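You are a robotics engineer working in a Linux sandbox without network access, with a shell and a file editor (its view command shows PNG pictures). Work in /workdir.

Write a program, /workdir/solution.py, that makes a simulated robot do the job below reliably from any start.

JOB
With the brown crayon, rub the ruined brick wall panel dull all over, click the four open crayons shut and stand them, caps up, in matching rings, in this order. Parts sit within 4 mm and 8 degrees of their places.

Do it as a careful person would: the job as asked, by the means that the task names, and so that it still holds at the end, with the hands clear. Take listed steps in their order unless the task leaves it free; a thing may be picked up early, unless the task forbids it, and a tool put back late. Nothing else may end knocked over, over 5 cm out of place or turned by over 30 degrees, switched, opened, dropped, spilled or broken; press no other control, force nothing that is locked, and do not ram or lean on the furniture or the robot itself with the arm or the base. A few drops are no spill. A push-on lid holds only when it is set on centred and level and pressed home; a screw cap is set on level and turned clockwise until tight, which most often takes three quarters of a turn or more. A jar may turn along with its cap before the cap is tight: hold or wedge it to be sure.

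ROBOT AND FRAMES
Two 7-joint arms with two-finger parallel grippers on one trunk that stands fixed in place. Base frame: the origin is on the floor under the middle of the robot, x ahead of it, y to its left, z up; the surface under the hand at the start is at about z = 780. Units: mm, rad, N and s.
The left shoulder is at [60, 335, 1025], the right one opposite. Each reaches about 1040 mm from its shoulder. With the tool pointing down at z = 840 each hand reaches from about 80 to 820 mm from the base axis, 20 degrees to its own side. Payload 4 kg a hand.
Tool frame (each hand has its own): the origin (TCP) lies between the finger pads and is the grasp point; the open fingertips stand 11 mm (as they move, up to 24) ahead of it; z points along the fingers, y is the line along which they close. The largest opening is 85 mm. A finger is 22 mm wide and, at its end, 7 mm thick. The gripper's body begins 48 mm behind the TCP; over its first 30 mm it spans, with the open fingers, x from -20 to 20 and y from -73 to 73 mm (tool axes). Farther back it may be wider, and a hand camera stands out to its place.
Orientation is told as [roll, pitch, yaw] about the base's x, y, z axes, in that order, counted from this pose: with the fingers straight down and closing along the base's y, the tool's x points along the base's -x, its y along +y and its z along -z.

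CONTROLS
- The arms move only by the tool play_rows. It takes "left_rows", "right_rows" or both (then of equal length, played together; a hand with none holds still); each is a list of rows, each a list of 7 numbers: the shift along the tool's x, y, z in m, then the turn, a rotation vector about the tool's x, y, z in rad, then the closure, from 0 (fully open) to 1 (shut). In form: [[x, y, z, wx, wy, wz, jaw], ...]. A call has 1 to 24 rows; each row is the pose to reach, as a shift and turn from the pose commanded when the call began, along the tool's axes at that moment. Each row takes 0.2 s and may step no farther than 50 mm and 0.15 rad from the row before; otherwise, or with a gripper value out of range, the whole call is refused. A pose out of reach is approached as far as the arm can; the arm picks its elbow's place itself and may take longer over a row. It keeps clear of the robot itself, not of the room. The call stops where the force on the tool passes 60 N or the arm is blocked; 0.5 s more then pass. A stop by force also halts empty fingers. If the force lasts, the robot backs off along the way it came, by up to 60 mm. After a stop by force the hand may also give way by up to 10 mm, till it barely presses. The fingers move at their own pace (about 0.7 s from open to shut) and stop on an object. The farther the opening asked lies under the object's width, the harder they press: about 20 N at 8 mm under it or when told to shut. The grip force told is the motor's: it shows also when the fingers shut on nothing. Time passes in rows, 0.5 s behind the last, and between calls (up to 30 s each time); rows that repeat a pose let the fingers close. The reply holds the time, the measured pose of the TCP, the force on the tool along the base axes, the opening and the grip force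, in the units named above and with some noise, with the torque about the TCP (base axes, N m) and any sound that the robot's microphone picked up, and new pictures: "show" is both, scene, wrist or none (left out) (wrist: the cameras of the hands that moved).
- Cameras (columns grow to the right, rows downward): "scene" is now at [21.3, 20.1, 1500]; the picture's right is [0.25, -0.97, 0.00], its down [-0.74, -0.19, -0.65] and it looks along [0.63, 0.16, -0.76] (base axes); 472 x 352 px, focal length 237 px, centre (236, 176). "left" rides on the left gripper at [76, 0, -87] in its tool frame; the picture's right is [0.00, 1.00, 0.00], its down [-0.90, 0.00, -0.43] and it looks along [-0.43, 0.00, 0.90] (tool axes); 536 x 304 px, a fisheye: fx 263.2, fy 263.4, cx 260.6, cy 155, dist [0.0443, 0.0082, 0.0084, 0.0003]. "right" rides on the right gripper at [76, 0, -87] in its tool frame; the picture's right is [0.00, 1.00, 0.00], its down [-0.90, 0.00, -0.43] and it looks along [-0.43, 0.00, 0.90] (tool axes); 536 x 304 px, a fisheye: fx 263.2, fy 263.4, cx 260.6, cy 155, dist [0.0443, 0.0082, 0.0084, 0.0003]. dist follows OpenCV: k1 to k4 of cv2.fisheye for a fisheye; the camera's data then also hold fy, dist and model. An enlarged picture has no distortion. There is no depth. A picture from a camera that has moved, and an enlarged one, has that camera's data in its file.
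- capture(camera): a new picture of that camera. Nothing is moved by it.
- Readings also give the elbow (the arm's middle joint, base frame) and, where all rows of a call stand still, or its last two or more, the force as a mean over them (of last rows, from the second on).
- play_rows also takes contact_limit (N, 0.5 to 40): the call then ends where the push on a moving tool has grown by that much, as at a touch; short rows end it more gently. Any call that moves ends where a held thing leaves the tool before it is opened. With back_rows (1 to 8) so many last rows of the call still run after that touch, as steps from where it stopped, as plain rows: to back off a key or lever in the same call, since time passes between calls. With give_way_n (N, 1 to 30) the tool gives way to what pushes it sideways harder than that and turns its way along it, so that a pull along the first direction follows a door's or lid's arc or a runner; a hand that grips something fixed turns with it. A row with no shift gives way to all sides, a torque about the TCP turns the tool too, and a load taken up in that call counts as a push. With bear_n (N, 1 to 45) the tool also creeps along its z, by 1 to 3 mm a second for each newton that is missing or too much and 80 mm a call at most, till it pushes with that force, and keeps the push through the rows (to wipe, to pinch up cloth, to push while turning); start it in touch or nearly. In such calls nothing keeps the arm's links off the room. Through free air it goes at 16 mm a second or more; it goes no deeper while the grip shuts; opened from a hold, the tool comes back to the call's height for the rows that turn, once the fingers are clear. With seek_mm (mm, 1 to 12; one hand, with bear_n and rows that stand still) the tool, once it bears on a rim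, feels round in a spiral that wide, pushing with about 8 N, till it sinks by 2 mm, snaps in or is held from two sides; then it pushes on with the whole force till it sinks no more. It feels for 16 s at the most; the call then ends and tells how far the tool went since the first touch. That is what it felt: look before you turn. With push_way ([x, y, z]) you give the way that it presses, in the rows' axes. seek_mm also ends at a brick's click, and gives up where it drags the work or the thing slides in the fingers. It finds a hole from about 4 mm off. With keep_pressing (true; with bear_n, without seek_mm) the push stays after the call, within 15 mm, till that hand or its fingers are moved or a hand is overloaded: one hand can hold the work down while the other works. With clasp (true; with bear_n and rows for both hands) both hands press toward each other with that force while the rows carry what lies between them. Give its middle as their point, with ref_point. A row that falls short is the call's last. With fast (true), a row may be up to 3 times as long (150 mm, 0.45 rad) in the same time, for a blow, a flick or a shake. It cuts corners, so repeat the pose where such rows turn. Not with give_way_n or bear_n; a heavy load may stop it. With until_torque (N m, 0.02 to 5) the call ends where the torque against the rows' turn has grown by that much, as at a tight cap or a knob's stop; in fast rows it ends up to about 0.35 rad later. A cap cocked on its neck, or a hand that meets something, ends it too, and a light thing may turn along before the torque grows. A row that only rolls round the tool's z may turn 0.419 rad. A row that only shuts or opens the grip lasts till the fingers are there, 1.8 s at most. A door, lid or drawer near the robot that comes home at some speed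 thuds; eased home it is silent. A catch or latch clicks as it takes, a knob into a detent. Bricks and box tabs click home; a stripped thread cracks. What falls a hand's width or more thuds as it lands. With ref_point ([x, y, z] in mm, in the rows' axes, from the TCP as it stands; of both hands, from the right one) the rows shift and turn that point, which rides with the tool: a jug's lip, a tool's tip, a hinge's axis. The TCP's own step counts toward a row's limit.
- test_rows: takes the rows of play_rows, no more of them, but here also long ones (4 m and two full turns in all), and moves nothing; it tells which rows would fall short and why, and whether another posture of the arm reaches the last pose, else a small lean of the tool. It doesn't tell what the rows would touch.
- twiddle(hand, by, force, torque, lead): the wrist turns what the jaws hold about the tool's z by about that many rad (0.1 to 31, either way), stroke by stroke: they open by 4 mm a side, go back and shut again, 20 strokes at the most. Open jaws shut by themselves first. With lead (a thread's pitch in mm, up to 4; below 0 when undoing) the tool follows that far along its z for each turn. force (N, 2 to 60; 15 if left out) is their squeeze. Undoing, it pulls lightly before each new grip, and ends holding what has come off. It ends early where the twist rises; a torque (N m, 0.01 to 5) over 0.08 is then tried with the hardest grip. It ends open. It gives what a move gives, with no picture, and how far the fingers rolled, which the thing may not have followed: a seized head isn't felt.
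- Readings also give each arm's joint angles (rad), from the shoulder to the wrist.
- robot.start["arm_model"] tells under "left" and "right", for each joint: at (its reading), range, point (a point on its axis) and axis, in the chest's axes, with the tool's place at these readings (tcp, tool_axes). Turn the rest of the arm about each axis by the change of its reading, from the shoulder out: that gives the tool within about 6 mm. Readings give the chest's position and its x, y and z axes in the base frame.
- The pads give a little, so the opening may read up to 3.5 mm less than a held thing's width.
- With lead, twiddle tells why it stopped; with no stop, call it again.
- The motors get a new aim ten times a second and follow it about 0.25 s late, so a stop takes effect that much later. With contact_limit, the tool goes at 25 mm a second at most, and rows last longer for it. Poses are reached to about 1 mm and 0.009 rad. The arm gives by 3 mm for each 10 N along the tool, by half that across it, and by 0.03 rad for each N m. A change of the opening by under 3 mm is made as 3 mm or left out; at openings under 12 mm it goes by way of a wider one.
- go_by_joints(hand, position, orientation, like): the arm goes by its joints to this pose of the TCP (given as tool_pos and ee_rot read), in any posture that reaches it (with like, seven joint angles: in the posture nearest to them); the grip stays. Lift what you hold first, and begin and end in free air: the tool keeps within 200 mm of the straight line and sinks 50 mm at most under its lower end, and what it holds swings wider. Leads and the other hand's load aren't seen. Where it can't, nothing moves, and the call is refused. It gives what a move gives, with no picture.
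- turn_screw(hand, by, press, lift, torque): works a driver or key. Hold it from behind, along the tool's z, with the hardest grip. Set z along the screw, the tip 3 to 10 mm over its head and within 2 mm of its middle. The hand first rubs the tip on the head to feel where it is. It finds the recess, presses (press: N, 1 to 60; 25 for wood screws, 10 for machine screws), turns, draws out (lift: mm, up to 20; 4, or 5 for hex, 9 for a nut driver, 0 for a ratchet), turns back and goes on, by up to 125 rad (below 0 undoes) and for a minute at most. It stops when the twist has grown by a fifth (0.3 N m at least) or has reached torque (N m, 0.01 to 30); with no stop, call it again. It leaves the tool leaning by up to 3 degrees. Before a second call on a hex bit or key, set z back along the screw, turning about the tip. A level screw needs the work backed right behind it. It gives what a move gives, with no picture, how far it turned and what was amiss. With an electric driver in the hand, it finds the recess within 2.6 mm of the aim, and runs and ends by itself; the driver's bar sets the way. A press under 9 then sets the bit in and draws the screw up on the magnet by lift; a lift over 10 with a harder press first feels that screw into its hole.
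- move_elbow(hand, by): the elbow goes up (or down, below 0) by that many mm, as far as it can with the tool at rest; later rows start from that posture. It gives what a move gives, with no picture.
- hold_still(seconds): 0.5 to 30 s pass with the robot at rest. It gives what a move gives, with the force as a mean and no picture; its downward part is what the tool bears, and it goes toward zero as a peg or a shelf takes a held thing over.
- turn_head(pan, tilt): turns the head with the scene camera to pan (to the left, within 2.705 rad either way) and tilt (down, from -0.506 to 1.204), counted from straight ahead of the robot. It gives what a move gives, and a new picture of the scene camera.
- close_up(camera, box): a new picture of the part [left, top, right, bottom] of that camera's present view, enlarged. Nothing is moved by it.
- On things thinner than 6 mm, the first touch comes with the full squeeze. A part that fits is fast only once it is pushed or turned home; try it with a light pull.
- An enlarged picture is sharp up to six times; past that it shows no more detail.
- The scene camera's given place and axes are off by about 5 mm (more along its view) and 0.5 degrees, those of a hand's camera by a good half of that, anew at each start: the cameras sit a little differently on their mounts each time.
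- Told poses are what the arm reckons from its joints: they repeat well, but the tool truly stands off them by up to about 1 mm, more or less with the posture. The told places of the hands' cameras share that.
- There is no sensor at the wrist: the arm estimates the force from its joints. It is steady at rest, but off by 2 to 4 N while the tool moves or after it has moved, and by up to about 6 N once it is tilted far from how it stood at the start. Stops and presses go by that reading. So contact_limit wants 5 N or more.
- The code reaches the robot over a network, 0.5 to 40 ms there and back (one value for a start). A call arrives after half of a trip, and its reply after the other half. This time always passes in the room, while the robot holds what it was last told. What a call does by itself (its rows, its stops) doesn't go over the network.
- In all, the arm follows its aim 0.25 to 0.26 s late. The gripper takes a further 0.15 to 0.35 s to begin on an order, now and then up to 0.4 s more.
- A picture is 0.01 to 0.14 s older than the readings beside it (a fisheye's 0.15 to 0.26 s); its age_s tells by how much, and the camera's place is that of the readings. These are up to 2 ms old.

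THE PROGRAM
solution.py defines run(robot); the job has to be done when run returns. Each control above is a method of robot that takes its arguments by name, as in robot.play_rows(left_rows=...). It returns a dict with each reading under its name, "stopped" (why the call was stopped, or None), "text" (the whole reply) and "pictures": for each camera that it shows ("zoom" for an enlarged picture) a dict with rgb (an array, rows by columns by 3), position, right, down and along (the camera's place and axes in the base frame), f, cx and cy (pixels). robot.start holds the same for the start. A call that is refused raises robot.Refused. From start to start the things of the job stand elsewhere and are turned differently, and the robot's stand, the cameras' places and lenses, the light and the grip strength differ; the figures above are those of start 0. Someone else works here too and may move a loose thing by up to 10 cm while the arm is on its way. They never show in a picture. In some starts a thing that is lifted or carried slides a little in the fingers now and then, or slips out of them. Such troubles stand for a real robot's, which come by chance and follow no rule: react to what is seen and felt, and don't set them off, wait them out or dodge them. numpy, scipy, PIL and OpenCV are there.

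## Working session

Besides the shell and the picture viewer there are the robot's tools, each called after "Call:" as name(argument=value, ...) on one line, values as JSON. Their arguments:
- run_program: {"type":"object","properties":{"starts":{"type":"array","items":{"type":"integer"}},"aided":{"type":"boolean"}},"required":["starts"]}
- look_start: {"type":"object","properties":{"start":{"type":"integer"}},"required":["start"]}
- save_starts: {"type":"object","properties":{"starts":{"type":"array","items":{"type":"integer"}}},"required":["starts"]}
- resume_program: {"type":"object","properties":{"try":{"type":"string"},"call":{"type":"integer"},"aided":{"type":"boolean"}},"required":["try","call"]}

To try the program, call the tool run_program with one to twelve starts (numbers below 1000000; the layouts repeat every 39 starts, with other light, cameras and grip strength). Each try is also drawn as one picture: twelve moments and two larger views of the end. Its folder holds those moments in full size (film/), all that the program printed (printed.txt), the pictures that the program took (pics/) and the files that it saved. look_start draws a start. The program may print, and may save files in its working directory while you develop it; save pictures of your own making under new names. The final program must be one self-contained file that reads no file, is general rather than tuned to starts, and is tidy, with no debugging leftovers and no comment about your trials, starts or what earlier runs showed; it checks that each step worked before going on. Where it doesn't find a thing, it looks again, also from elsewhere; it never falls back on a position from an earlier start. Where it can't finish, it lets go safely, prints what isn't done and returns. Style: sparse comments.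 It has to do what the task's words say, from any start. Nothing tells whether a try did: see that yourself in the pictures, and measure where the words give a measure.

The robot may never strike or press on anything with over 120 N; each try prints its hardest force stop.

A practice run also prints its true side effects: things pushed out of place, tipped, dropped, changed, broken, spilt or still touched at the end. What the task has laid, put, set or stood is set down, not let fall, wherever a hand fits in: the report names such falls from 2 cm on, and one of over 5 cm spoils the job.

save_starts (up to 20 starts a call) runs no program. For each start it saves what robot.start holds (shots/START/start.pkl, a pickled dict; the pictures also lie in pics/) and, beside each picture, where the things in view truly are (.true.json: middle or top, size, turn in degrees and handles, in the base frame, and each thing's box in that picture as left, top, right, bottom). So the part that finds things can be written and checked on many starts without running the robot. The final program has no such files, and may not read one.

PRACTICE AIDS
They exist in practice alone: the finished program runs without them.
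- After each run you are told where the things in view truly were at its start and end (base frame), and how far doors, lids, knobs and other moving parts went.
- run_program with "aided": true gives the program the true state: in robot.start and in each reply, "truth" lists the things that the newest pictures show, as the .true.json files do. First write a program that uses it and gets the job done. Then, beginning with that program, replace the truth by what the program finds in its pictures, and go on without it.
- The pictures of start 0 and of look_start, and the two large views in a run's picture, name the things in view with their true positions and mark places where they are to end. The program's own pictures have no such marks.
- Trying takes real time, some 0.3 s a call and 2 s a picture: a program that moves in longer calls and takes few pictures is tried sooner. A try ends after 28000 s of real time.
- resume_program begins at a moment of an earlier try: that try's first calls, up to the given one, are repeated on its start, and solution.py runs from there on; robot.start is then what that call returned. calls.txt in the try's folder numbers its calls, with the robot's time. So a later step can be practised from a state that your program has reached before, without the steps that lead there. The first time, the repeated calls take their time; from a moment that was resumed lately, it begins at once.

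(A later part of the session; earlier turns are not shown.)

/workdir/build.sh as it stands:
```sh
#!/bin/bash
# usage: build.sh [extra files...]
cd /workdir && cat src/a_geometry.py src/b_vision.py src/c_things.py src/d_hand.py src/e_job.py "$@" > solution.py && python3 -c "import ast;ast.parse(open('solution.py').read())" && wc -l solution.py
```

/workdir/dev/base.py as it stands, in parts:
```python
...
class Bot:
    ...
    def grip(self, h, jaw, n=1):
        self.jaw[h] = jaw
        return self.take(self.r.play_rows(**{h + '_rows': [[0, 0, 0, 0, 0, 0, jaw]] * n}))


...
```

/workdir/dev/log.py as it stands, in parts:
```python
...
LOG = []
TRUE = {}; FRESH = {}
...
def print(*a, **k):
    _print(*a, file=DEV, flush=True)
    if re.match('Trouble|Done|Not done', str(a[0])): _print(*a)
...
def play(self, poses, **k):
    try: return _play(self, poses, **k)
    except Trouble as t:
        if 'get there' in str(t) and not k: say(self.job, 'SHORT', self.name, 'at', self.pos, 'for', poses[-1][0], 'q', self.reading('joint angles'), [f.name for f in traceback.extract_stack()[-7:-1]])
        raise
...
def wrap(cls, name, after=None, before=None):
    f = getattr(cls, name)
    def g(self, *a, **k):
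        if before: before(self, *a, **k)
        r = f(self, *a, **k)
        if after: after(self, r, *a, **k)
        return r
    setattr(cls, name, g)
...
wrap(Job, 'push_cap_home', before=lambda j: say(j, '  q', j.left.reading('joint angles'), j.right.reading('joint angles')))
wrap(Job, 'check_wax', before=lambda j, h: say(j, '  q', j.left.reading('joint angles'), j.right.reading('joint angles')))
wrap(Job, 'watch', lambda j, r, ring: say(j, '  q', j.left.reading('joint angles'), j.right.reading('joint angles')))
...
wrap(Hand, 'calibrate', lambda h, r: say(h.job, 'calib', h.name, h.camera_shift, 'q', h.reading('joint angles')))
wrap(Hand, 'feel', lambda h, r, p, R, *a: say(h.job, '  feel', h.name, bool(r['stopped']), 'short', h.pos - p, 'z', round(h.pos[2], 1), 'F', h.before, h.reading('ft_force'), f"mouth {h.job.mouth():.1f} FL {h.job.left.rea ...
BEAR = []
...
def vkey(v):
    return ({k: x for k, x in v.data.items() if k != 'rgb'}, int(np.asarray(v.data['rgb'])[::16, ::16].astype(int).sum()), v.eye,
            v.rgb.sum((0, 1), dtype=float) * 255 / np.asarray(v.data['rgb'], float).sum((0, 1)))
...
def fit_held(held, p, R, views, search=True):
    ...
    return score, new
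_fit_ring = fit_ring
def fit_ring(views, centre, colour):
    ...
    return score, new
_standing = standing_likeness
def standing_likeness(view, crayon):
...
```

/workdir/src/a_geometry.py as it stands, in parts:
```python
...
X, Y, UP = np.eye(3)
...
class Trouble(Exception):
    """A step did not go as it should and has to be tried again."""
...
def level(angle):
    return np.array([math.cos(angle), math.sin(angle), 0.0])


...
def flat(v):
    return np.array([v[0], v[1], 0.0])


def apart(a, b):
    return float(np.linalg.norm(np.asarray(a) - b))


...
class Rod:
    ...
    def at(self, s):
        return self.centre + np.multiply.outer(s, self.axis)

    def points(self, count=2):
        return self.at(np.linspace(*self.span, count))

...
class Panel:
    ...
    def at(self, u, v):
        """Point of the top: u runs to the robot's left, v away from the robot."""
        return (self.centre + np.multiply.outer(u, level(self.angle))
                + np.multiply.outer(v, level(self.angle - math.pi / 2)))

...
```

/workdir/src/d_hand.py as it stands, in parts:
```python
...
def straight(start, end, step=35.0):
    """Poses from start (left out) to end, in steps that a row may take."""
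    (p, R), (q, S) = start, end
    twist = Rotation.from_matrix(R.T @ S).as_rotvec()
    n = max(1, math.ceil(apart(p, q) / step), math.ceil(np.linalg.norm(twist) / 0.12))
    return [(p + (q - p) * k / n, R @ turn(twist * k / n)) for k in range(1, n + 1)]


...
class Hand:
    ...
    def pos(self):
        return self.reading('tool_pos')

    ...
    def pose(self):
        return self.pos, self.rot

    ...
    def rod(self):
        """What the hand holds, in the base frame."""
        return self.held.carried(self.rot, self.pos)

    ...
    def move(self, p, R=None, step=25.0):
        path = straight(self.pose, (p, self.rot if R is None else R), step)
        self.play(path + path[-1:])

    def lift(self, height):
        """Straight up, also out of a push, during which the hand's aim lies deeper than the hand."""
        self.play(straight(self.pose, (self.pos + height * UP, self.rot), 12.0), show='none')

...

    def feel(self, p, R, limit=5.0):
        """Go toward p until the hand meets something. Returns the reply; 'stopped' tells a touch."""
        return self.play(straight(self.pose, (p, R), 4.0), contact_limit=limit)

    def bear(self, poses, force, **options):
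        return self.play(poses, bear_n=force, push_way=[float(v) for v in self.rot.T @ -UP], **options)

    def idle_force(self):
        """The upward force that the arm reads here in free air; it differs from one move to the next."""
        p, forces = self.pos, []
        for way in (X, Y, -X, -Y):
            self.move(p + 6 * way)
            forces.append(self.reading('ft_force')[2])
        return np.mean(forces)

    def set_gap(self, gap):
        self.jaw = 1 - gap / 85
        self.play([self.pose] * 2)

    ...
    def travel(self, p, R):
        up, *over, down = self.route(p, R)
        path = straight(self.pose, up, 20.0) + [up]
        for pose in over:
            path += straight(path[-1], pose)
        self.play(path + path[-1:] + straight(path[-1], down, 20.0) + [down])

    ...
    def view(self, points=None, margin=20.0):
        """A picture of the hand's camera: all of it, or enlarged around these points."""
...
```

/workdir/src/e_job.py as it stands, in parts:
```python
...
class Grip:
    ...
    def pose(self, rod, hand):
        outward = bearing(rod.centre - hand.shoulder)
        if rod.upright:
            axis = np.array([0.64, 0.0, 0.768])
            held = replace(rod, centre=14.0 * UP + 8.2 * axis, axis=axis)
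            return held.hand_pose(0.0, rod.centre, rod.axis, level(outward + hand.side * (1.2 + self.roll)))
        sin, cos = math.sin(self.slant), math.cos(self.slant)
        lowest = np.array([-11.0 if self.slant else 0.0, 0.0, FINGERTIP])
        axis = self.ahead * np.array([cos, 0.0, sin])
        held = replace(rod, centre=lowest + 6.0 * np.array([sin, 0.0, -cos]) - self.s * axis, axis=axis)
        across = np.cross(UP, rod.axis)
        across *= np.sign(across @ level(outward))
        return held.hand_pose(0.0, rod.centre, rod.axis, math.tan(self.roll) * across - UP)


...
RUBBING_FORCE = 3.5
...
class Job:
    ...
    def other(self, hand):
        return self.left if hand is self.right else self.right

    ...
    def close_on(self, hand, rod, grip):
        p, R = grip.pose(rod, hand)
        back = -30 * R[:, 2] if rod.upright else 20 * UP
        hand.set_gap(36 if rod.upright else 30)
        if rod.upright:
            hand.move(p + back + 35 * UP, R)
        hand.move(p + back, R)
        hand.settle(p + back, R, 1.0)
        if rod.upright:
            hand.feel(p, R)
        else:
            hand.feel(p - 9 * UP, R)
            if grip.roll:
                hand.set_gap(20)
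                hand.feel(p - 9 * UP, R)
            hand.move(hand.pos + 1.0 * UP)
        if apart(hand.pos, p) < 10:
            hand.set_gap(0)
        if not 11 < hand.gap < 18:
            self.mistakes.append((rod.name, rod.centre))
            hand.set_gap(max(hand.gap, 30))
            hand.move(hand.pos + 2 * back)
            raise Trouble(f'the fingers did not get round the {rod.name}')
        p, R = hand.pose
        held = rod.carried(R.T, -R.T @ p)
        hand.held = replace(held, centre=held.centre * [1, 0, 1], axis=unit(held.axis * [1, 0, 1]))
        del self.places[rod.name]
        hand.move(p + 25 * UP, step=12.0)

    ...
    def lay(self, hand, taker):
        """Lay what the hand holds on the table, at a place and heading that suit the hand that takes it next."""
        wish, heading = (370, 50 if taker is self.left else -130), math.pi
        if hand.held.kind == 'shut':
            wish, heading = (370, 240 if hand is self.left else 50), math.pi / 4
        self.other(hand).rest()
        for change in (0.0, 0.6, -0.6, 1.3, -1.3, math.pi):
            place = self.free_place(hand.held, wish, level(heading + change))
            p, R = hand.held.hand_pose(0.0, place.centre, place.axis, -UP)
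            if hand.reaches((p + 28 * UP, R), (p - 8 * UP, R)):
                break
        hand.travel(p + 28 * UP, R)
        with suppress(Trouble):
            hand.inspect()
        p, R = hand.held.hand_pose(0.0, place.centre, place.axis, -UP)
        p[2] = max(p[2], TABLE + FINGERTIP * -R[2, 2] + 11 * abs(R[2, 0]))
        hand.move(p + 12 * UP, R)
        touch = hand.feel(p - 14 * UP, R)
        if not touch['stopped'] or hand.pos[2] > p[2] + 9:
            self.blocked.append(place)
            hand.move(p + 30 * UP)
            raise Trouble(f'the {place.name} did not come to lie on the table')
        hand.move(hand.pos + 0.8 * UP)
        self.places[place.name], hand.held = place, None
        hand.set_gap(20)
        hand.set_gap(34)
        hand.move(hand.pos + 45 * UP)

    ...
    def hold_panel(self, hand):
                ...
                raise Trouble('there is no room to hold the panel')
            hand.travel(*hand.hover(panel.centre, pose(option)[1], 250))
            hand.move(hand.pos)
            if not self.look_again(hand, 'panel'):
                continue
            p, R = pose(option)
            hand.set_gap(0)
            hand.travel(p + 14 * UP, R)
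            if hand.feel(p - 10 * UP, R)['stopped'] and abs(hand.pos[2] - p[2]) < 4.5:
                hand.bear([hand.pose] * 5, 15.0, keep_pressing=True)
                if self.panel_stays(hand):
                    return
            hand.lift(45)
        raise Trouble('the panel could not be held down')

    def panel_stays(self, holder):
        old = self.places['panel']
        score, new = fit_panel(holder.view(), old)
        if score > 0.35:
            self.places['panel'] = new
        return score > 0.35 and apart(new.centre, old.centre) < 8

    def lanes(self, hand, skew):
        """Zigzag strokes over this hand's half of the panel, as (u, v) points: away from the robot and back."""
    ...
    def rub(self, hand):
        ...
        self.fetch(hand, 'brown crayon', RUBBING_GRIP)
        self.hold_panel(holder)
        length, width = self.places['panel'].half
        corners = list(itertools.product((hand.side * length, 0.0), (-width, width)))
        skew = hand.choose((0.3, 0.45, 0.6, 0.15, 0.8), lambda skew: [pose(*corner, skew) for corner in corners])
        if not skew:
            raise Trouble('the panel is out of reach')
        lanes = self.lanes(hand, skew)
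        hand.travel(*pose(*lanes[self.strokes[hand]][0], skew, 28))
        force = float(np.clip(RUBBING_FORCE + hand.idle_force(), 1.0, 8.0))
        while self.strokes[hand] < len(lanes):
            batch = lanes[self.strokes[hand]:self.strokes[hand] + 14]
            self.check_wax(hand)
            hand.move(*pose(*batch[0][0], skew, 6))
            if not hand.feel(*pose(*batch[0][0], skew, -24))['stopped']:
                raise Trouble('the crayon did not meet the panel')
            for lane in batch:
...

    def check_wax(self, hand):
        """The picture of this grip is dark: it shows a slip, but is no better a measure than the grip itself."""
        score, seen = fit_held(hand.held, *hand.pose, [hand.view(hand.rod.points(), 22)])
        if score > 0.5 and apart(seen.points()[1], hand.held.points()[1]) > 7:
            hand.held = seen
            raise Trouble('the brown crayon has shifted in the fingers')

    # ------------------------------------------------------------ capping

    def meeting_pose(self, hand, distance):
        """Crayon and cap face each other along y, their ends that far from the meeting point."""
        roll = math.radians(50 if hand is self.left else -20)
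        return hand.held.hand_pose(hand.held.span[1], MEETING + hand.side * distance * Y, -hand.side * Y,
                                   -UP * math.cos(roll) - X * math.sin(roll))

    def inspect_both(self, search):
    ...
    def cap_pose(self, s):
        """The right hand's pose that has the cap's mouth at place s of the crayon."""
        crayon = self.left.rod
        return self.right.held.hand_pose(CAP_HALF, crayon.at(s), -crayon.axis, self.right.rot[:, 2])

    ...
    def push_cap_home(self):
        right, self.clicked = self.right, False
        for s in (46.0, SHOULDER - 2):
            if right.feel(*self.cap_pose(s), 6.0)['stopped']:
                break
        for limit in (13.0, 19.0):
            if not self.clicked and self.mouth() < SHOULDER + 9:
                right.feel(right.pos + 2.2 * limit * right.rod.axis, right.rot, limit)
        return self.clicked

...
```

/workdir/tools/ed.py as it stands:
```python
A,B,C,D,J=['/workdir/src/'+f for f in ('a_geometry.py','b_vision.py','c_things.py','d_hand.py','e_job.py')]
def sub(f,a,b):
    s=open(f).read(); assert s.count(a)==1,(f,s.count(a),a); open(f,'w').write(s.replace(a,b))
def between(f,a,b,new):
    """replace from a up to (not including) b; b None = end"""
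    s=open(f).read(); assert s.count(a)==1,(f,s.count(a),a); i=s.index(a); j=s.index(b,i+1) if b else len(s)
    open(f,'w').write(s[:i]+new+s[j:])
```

```bash
cd /workdir && cp -r src bak/src_0640 && cat > /tmp/e.py <<'EOF'
exec(open('/workdir/tools/ed.py').read())
between(D,'    def feel(self','    def bear(self','''    def feel(self, p, R, limit=5.0):
        """Go toward p until the hand meets something; tells whether it did."""
        return bool(self.play(straight(self.pose, (p, R), 4.0), contact_limit=limit)['stopped'])

    def touch_down(self, p, R, past):
        """Feel for what is expected at p. An early stop may be noise in the force, so it is tried again."""
        for _ in range(3):
            touched = self.feel(p - past * UP, R)
            if self.pos[2] < p[2] + 4.5:
                break
        return touched

''')
between(J,'''        if rod.upright:
            hand.feel(p, R)''','        if apart(hand.pos, p) < 10','''        if rod.upright:
            hand.touch_down(p, R, 0)
        else:
            hand.touch_down(p, R, 9)
            if grip.roll:
                hand.set_gap(20)
                hand.touch_down(p, R, 9)
            hand.move(hand.pos + 1.0 * UP)
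''')
sub(J,'''        touch = hand.feel(p - 14 * UP, R)
        if not touch['stopped'] or hand.pos[2] > p[2] + 9:''','''        if not hand.touch_down(p, R, 14) or hand.pos[2] > p[2] + 9:''')
sub(J,"if hand.feel(p - 10 * UP, R)['stopped'] and","if hand.touch_down(p, R, 10) and")
sub(J,"if right.feel(*self.cap_pose(s), 6.0)['stopped']:","if right.feel(*self.cap_pose(s), 6.0):")
between(J,"        hand.travel(*pose(*lanes[self.strokes[hand]][0], skew, 28))","    # ------------------------------------------------------------ capping",'''        hand.travel(*pose(hand.side * 20, 0, skew, 28))
        force = float(np.clip(RUBBING_FORCE + hand.idle_force(), 1.0, 8.0))
        self.check_wax(hand, *pose(0, 0, skew, 10))
        while self.strokes[hand] < len(lanes):
            batch = lanes[self.strokes[hand]:self.strokes[hand] + 14]
            hand.move(*pose(*batch[0][0], skew, 10))
            if not hand.touch_down(*pose(*batch[0][0], skew), 24):
                raise Trouble('the crayon did not meet the panel')
            start = hand.pos[2]
            for lane in batch:
                height = hand.pos[2]
                hand.bear([(flat(p) + height * UP, R) for p, R in (pose(u, v, skew) for u, v in lane)], force)
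                if abs(hand.pos[2] - start) > 4:
                    raise Trouble('the crayon gave way on the panel')
            hand.lift(16)
            if not self.panel_stays(holder):
                raise Trouble('the panel has moved')
            self.check_wax(hand, *pose(0, 0, skew, 10))
            self.strokes[hand] += len(batch)
        self.rubbed.add(hand)
        holder.lift(45)
        self.lay(hand, self.left)

    def check_wax(self, hand, p, R):
        """Show the crayon to both cameras, since it may creep round between the fingers."""
        hand.move(p, R)
        before = hand.held
        views = [hand.view(hand.rod.points(), 22), self.other(hand).view(hand.rod.at(np.array([25.0, 70.0])), 22)]
        score, seen = fit_held(before, *hand.pose, views)
        if score > 9:
            hand.held = seen

''')
s=open('/workdir/dev/log.py').read()
i=s.index('_fit_ring = fit_ring'); j=s.index('_standing = ')
s=s[:i]+'''_see_ring = Job.see_ring
def see_ring(self, colour, views):
    centre = self.places['stand'].rings[colour]
    T = TRUE.get('crayon stand'); z = np.array([v.eye[2] for v in views])
    LOG.append(('ring', [vkey(v) for v in views], centre, colour, T, JOB.ncall))
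    new = _see_ring(self, colour, views)
    err = ''
    if T:
        rings = [np.array(T['centre']) + 35.36 * level(math.radians(T['yaw'] + 45 + 90 * k)) for k in range(4)]
        err = min((new - r for r in rings), key=np.linalg.norm)[:2]
    print(f"   ring {colour} n{len(views)} {new[:2]} d {(new - centre)[:2]} err {err} dz {np.array([v.eye[2] for v in views]) - z}")
    return new
Job.see_ring = see_ring
'''+s[j:]
s=s.replace("bool(r['stopped']), 'short'","r, 'short'").replace("wrap(Job, 'check_wax', before=lambda j, h:","wrap(Job, 'check_wax', before=lambda j, h, *a:")
open('/workdir/dev/log.py','w').write(s)
EOF
python3 /tmp/e.py && cat > dev/rubonly.py <<'EOF'
def tweak(job):
    def stop(self, colour): raise SystemExit('rub only')
    Job.cap = stop
EOF
./build.sh dev/log.py dev/rubonly.py
```

```text
1704 solution.py
```

Call:
run_program(starts=[103,104,108,109], aided=true)

```text
start 103: the program ran to its end; ended at 620 s after 254 calls; force stops 0; side effects: none; picture: runs/031_start103/film.png
truly, at the start (base frame, mm): brown crayon middle [580.0, -103.0, 794.0], turned -128.0 degrees; ruined brick wall panel middle [714.0, -45.0, 790.0], turned -104.0 degrees; crayon stand middle [710.0, 195.0, 810.0], turned -90.0 degrees; red crayon middle [605.0, 165.0, 794.0], turned 0.0 degrees; green crayon middle [550.0, 165.0, 794.0], turned 0.0 degrees; yellow crayon middle [825.0, -170.0, 794.0], turned 0.0 degrees; red crayon cap middle [680.0, 90.0, 794.0], turned 90.0 degrees; brown crayon cap middle [680.0, -190.0, 806.0], turned -90.0 degrees; green crayon cap middle [565.0, 40.0, 794.0], turned 90.0 degrees; yellow crayon cap middle [750.0, -160.0, 794.0], turned 90.0 degrees; green crayon stick middle [550.0, 126.0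, 794.0], slid to 14.0 (shut 0.0, open 28.0); green crayon twist knob middle [550.0, 217.0, 794.0], turned to 630.0 degrees (shut 0.0, open 1260.0); red crayon stick middle [605.0, 126.0, 794.0], slid to 14.0 (shut 0.0, open 28.0); red crayon twist knob middle [605.0, 217.0, 794.0], turned to 630.0 degrees (shut 0.0, open 1260.0); brown crayon twist knob middle [547.0, -144.0, 794.0], turned to 1260.0 degrees (shut 0.0, open 1260.0); glazed brick panel middle [575.0, 330.0, 782.0], turned -85.0 degrees
truly, at the end (base frame, mm): brown crayon middle [370.0, 49.0, 787.0], turned 0.0 degrees; ruined brick wall panel middle [714.0, -46.0, 790.0], turned -104.0 degrees; crayon stand middle [710.0, 195.0, 810.0], turned -90.0 degrees; red crayon middle [605.0, 165.0, 794.0], turned 0.0 degrees; green crayon middle [550.0, 165.0, 794.0], turned 0.0 degrees; yellow crayon middle [825.0, -170.0, 794.0], turned 0.0 degrees; red crayon cap middle [680.0, 90.0, 794.0], turned 90.0 degrees; brown crayon cap middle [680.0, -190.0, 806.0], turned -90.0 degrees; green crayon cap middle [565.0, 40.0, 794.0], turned 90.0 degrees; yellow crayon cap middle [750.0, -160.0, 794.0], turned 90.0 degrees; brown crayon stick middle [317.0, 49.0, 787.0], slid to 27.8 (shut 0.0, open 28.0); brown crayon twist knob middle [422.0, 49.0, 787.0], turned to 1250.8 degrees (shut 0.0, open 1260.0); green crayon stick middle [550.0, 126.0, 794.0], slid to 14.0 (shut 0.0, open 28.0); wet paste panel middle [570.0, -325.0, 782.0], turned -96.0 degrees; red crayon stick middle [605.0, 126.0, 794.0], slid to 14.0 (shut 0.0, open 28.0); glass craft mat middle [696.0, 0.0, 783.0], turned -90.0 degrees
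truly, parts that move: green crayon stick slides from 0 (shut) to 28 (open) mm: 14 at the start, 14 to 14 on the way, 14 at the end; green crayon twist knob turns from 0 (shut) to 1260 (open) degrees: 630 at the start, 630 to 630 on the way, 630 at the end; red crayon stick slides from 0 (shut) to 28 (open) mm: 14 at the start, 14 to 14 on the way, 14 at the end; red crayon twist knob turns from 0 (shut) to 1260 (open) degrees: 630 at the start, 630 to 630 on the way, 630 at the end; brown crayon twist knob turns from 0 (shut) to 1260 (open) degrees: 1260 at the start, 1250.8 to 1260 on the way, 1250.8 at the end; brown crayon stick slides from 0 (shut) to 28 (open) mm: 28 at the start, 27.8 to 28 on the way, 27.8 at the end; yellow crayon twist knob turns from 0 (shut) to 1260 (open) degrees: 630 at the start, 630 to 630 on the way, 630 at the end; yellow crayon stick slides from 0 (shut) to 28 (open) mm: 14 at the start, 14 to 14 on the way, 14 at the end
Traceback (most recent call last):
  File "solution.py", line 1525, in work
    self.try_to(step)
    ~~~~~~~~~~~^^^^^^
  File "solution.py", line 1513, in try_to
    step()
    ~~~~^^
  File "solution.py", line 1703, in stop
    def stop(self, colour): raise SystemExit('rub only')
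                            ^^^^^^^^^^^^^^^^^^^^^^^^^^^^
SystemExit: rub only

start 104: the program ran to its end; ended at 598 s after 247 calls; force stops 0; side effects: none; picture: runs/031_start104/film.png
truly, at the start (base frame, mm): brown crayon middle [529.0, -104.0, 794.0], turned -128.0 degrees; ruined brick wall panel middle [664.0, -45.0, 790.0], turned -104.0 degrees; crayon stand middle [660.0, 195.0, 810.0], turned -90.0 degrees; red crayon middle [555.0, 165.0, 794.0], turned 0.0 degrees; green crayon middle [500.0, 165.0, 794.0], turned 0.0 degrees; yellow crayon middle [775.0, -170.0, 794.0], turned 0.0 degrees; red crayon cap middle [630.0, 90.0, 794.0], turned 90.0 degrees; brown crayon cap middle [630.0, -190.0, 806.0], turned -90.0 degrees; green crayon cap middle [515.0, 40.0, 794.0], turned 90.0 degrees; yellow crayon cap middle [700.0, -160.0, 794.0], turned 90.0 degrees; brown crayon twist knob middle [497.0, -144.0, 794.0], turned to 1260.0 degrees (shut 0.0, open 1260.0); green crayon stick middle [500.0, 126.0, 794.0], slid to 14.0 (shut 0.0, open 28.0); red crayon stick middle [555.0, 126.0, 794.0], slid to 14.0 (shut 0.0, open 28.0); green crayon twist knob middle [500.0, 217.0, 794.0], turned to 630.0 degrees (shut 0.0, open 1260.0); brown crayon stick middle [563.0, -62.0, 794.0], slid to 28.0 (shut 0.0, open 28.0); wet paste panel middle [520.0, -325.0, 782.0], turned -96.0 degrees
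truly, at the end (base frame, mm): brown crayon middle [370.0, 50.0, 787.0], turned 0.0 degrees; ruined brick wall panel middle [664.0, -45.0, 790.0], turned -104.0 degrees; crayon stand middle [660.0, 195.0, 810.0], turned -90.0 degrees; red crayon middle [555.0, 165.0, 794.0], turned 0.0 degrees; green crayon middle [500.0, 165.0, 794.0], turned 0.0 degrees; yellow crayon middle [775.0, -170.0, 794.0], turned 0.0 degrees; red crayon cap middle [630.0, 90.0, 794.0], turned 90.0 degrees; brown crayon cap middle [630.0, -190.0, 806.0], turned -90.0 degrees; green crayon cap middle [515.0, 40.0, 794.0], turned 90.0 degrees; yellow crayon cap middle [700.0, -160.0, 794.0], turned 90.0 degrees; brown crayon stick middle [317.0, 51.0, 787.0], slid to 27.7 (shut 0.0, open 28.0); brown crayon twist knob middle [422.0, 50.0, 787.0], turned to 1248.3 degrees (shut 0.0, open 1260.0); green crayon stick middle [500.0, 126.0, 794.0], slid to 14.0 (shut 0.0, open 28.0); wet paste panel middle [520.0, -325.0, 782.0], turned -96.0 degrees; red crayon stick middle [555.0, 126.0, 794.0], slid to 14.0 (shut 0.0, open 28.0); glass craft mat middle [646.0, 0.0, 783.0], turned -90.0 degrees
truly, parts that move: brown crayon twist knob turns from 0 (shut) to 1260 (open) degrees: 1260 at the start, 1248.3 to 1260 on the way, 1248.3 at the end; green crayon stick slides from 0 (shut) to 28 (open) mm: 14 at the start, 14 to 14 on the way, 14 at the end; red crayon stick slides from 0 (shut) to 28 (open) mm: 14 at the start, 14 to 14 on the way, 14 at the end; green crayon twist knob turns from 0 (shut) to 1260 (open) degrees: 630 at the start, 630 to 630 on the way, 630 at the end; brown crayon stick slides from 0 (shut) to 28 (open) mm: 28 at the start, 27.7 to 28 on the way, 27.7 at the end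; heat tool switch slides from 0 (shut) to 14 (open) mm: 0 at the start, 0 to 0 on the way, 0 at the end; red crayon twist knob turns from 0 (shut) to 1260 (open) degrees: 630 at the start, 630 to 630 on the way, 630 at the end; yellow crayon twist knob turns from 0 (shut) to 1260 (open) degrees: 630 at the start, 630 to 630 on the way, 630 at the end
Traceback (most recent call last):
  File "solution.py", line 1525, in work
    self.try_to(step)
    ~~~~~~~~~~~^^^^^^
  File "solution.py", line 1513, in try_to
    step()
    ~~~~^^
  File "solution.py", line 1703, in stop
    def stop(self, colour): raise SystemExit('rub only')
                            ^^^^^^^^^^^^^^^^^^^^^^^^^^^^
SystemExit: rub only

start 108: the program ran to its end; ended at 688 s after 297 calls; force stops 0; side effects: none; picture: runs/031_start108/film.png
truly, at the start (base frame, mm): brown crayon middle [529.0, -104.0, 794.0], turned -128.0 degrees; ruined brick wall panel middle [664.0, -45.0, 790.0], turned -104.0 degrees; crayon stand middle [660.0, 195.0, 810.0], turned -90.0 degrees; red crayon middle [555.0, 165.0, 794.0], turned 0.0 degrees; green crayon middle [500.0, 165.0, 794.0], turned 0.0 degrees; yellow crayon middle [775.0, -170.0, 794.0], turned 0.0 degrees; red crayon cap middle [630.0, 90.0, 794.0], turned 90.0 degrees; brown crayon cap middle [630.0, -190.0, 806.0], turned -90.0 degrees; green crayon cap middle [515.0, 40.0, 794.0], turned 90.0 degrees; yellow crayon cap middle [700.0, -160.0, 794.0], turned 90.0 degrees; brown crayon twist knob middle [497.0, -144.0, 794.0], turned to 1260.0 degrees (shut 0.0, open 1260.0); green crayon stick middle [500.0, 126.0, 794.0], slid to 14.0 (shut 0.0, open 28.0); green crayon twist knob middle [500.0, 217.0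, 794.0], turned to 630.0 degrees (shut 0.0, open 1260.0); wet paste panel middle [520.0, -325.0, 782.0], turned -96.0 degrees; red crayon stick middle [555.0, 126.0, 794.0], slid to 14.0 (shut 0.0, open 28.0); red crayon twist knob middle [555.0, 217.0, 794.0], turned to 630.0 degrees (shut 0.0, open 1260.0)
truly, at the end (base frame, mm): brown crayon middle [371.0, 50.0, 787.0], turned 1.0 degrees; ruined brick wall panel middle [664.0, -45.0, 790.0], turned -104.0 degrees; crayon stand middle [660.0, 195.0, 810.0], turned -90.0 degrees; red crayon middle [555.0, 165.0, 794.0], turned 0.0 degrees; green crayon middle [500.0, 165.0, 794.0], turned 0.0 degrees; yellow crayon middle [775.0, -170.0, 794.0], turned 0.0 degrees; red crayon cap middle [630.0, 90.0, 794.0], turned 90.0 degrees; brown crayon cap middle [630.0, -190.0, 806.0], turned -90.0 degrees; green crayon cap middle [515.0, 40.0, 794.0], turned 90.0 degrees; yellow crayon cap middle [700.0, -160.0, 794.0], turned 90.0 degrees; brown crayon stick middle [318.0, 50.0, 787.0], slid to 27.8 (shut 0.0, open 28.0); brown crayon twist knob middle [423.0, 50.0, 787.0], turned to 1251.7 degrees (shut 0.0, open 1260.0); green crayon stick middle [500.0, 126.0, 794.0], slid to 14.0 (shut 0.0, open 28.0); wet paste panel middle [520.0, -325.0, 782.0], turned -96.0 degrees; red crayon stick middle [555.0, 126.0, 794.0], slid to 14.0 (shut 0.0, open 28.0); glass craft mat middle [646.0, 0.0, 783.0], turned -90.0 degrees
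truly, parts that move: brown crayon twist knob turns from 0 (shut) to 1260 (open) degrees: 1260 at the start, 1251.7 to 1260 on the way, 1251.7 at the end; green crayon stick slides from 0 (shut) to 28 (open) mm: 14 at the start, 14 to 14 on the way, 14 at the end; green crayon twist knob turns from 0 (shut) to 1260 (open) degrees: 630 at the start, 630 to 630 on the way, 630 at the end; red crayon stick slides from 0 (shut) to 28 (open) mm: 14 at the start, 14 to 14 on the way, 14 at the end; red crayon twist knob turns from 0 (shut) to 1260 (open) degrees: 630 at the start, 630 to 630 on the way, 630 at the end; heat tool switch slides from 0 (shut) to 14 (open) mm: 0 at the start, 0 to 0 on the way, 0 at the end; brown crayon stick slides from 0 (shut) to 28 (open) mm: 28 at the start, 27.8 to 28 on the way, 27.8 at the end; yellow crayon twist knob turns from 0 (shut) to 1260 (open) degrees: 630 at the start, 630 to 630 on the way, 630 at the end
Trouble: the crayon gave way on the panel.
Traceback (most recent call last):
  File "solution.py", line 1525, in work
    self.try_to(step)
    ~~~~~~~~~~~^^^^^^
  File "solution.py", line 1513, in try_to
    step()
    ~~~~^^
  File "solution.py", line 1703, in stop
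    def stop(self, colour): raise SystemExit('rub only')
                            ^^^^^^^^^^^^^^^^^^^^^^^^^^^^
SystemExit: rub only

start 109: the program ran to its end; ended at 596 s after 250 calls; force stops 0; side effects: none; picture: runs/031_start109/film.png
truly, at the start (base frame, mm): brown crayon middle [529.0, -104.0, 794.0], turned -128.0 degrees; ruined brick wall panel middle [664.0, -45.0, 790.0], turned -104.0 degrees; crayon stand middle [660.0, 195.0, 810.0], turned -90.0 degrees; red crayon middle [555.0, 165.0, 794.0], turned 0.0 degrees; green crayon middle [500.0, 165.0, 794.0], turned 0.0 degrees; yellow crayon middle [775.0, -170.0, 794.0], turned 0.0 degrees; red crayon cap middle [630.0, 90.0, 794.0], turned 90.0 degrees; brown crayon cap middle [630.0, -190.0, 806.0], turned -90.0 degrees; green crayon cap middle [515.0, 40.0, 794.0], turned 90.0 degrees; yellow crayon cap middle [700.0, -160.0, 794.0], turned 90.0 degrees; green crayon twist knob middle [500.0, 217.0, 794.0], turned to 630.0 degrees (shut 0.0, open 1260.0); green crayon stick middle [500.0, 126.0, 794.0], slid to 14.0 (shut 0.0, open 28.0); red crayon twist knob middle [555.0, 217.0, 794.0], turned to 630.0 degrees (shut 0.0, open 1260.0); red crayon stick middle [555.0, 126.0, 794.0], slid to 14.0 (shut 0.0, open 28.0); brown crayon twist knob middle [497.0, -144.0, 794.0], turned to 1260.0 degrees (shut 0.0, open 1260.0); glazed brick panel middle [525.0, 330.0, 782.0], turned -85.0 degrees
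truly, at the end (base frame, mm): brown crayon middle [371.0, 49.0, 787.0], turned 0.0 degrees; ruined brick wall panel middle [664.0, -46.0, 790.0], turned -104.0 degrees; crayon stand middle [660.0, 195.0, 810.0], turned -90.0 degrees; red crayon middle [555.0, 165.0, 794.0], turned 0.0 degrees; green crayon middle [500.0, 165.0, 794.0], turned 0.0 degrees; yellow crayon middle [775.0, -170.0, 794.0], turned 0.0 degrees; red crayon cap middle [630.0, 90.0, 794.0], turned 90.0 degrees; brown crayon cap middle [630.0, -190.0, 806.0], turned -90.0 degrees; green crayon cap middle [515.0, 40.0, 794.0], turned 90.0 degrees; yellow crayon cap middle [700.0, -160.0, 794.0], turned 90.0 degrees; brown crayon stick middle [318.0, 49.0, 787.0], slid to 27.7 (shut 0.0, open 28.0); brown crayon twist knob middle [423.0, 49.0, 787.0], turned to 1248.2 degrees (shut 0.0, open 1260.0); green crayon stick middle [500.0, 126.0, 794.0], slid to 14.0 (shut 0.0, open 28.0); wet paste panel middle [520.0, -325.0, 782.0], turned -96.0 degrees; red crayon stick middle [555.0, 126.0, 794.0], slid to 14.0 (shut 0.0, open 28.0); glass craft mat middle [645.0, 0.0, 783.0], turned -90.0 degrees
truly, parts that move: green crayon twist knob turns from 0 (shut) to 1260 (open) degrees: 630 at the start, 630 to 630 on the way, 630 at the end; green crayon stick slides from 0 (shut) to 28 (open) mm: 14 at the start, 14 to 14 on the way, 14 at the end; red crayon twist knob turns from 0 (shut) to 1260 (open) degrees: 630 at the start, 630 to 630 on the way, 630 at the end; red crayon stick slides from 0 (shut) to 28 (open) mm: 14 at the start, 14 to 14 on the way, 14 at the end; brown crayon twist knob turns from 0 (shut) to 1260 (open) degrees: 1260 at the start, 1248.2 to 1260 on the way, 1248.2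 at the end; brown crayon stick slides from 0 (shut) to 28 (open) mm: 28 at the start, 27.7 to 28 on the way, 27.7 at the end; yellow crayon twist knob turns from 0 (shut) to 1260 (open) degrees: 630 at the start, 630 to 630 on the way, 630 at the end; yellow crayon stick slides from 0 (shut) to 28 (open) mm: 14 at the start, 14 to 14 on the way, 14 at the end
Traceback (most recent call last):
  File "solution.py", line 1525, in work
    self.try_to(step)
    ~~~~~~~~~~~^^^^^^
  File "solution.py", line 1513, in try_to
    step()
    ~~~~^^
  File "solution.py", line 1703, in stop
    def stop(self, colour): raise SystemExit('rub only')
                            ^^^^^^^^^^^^^^^^^^^^^^^^^^^^
SystemExit: rub only
```

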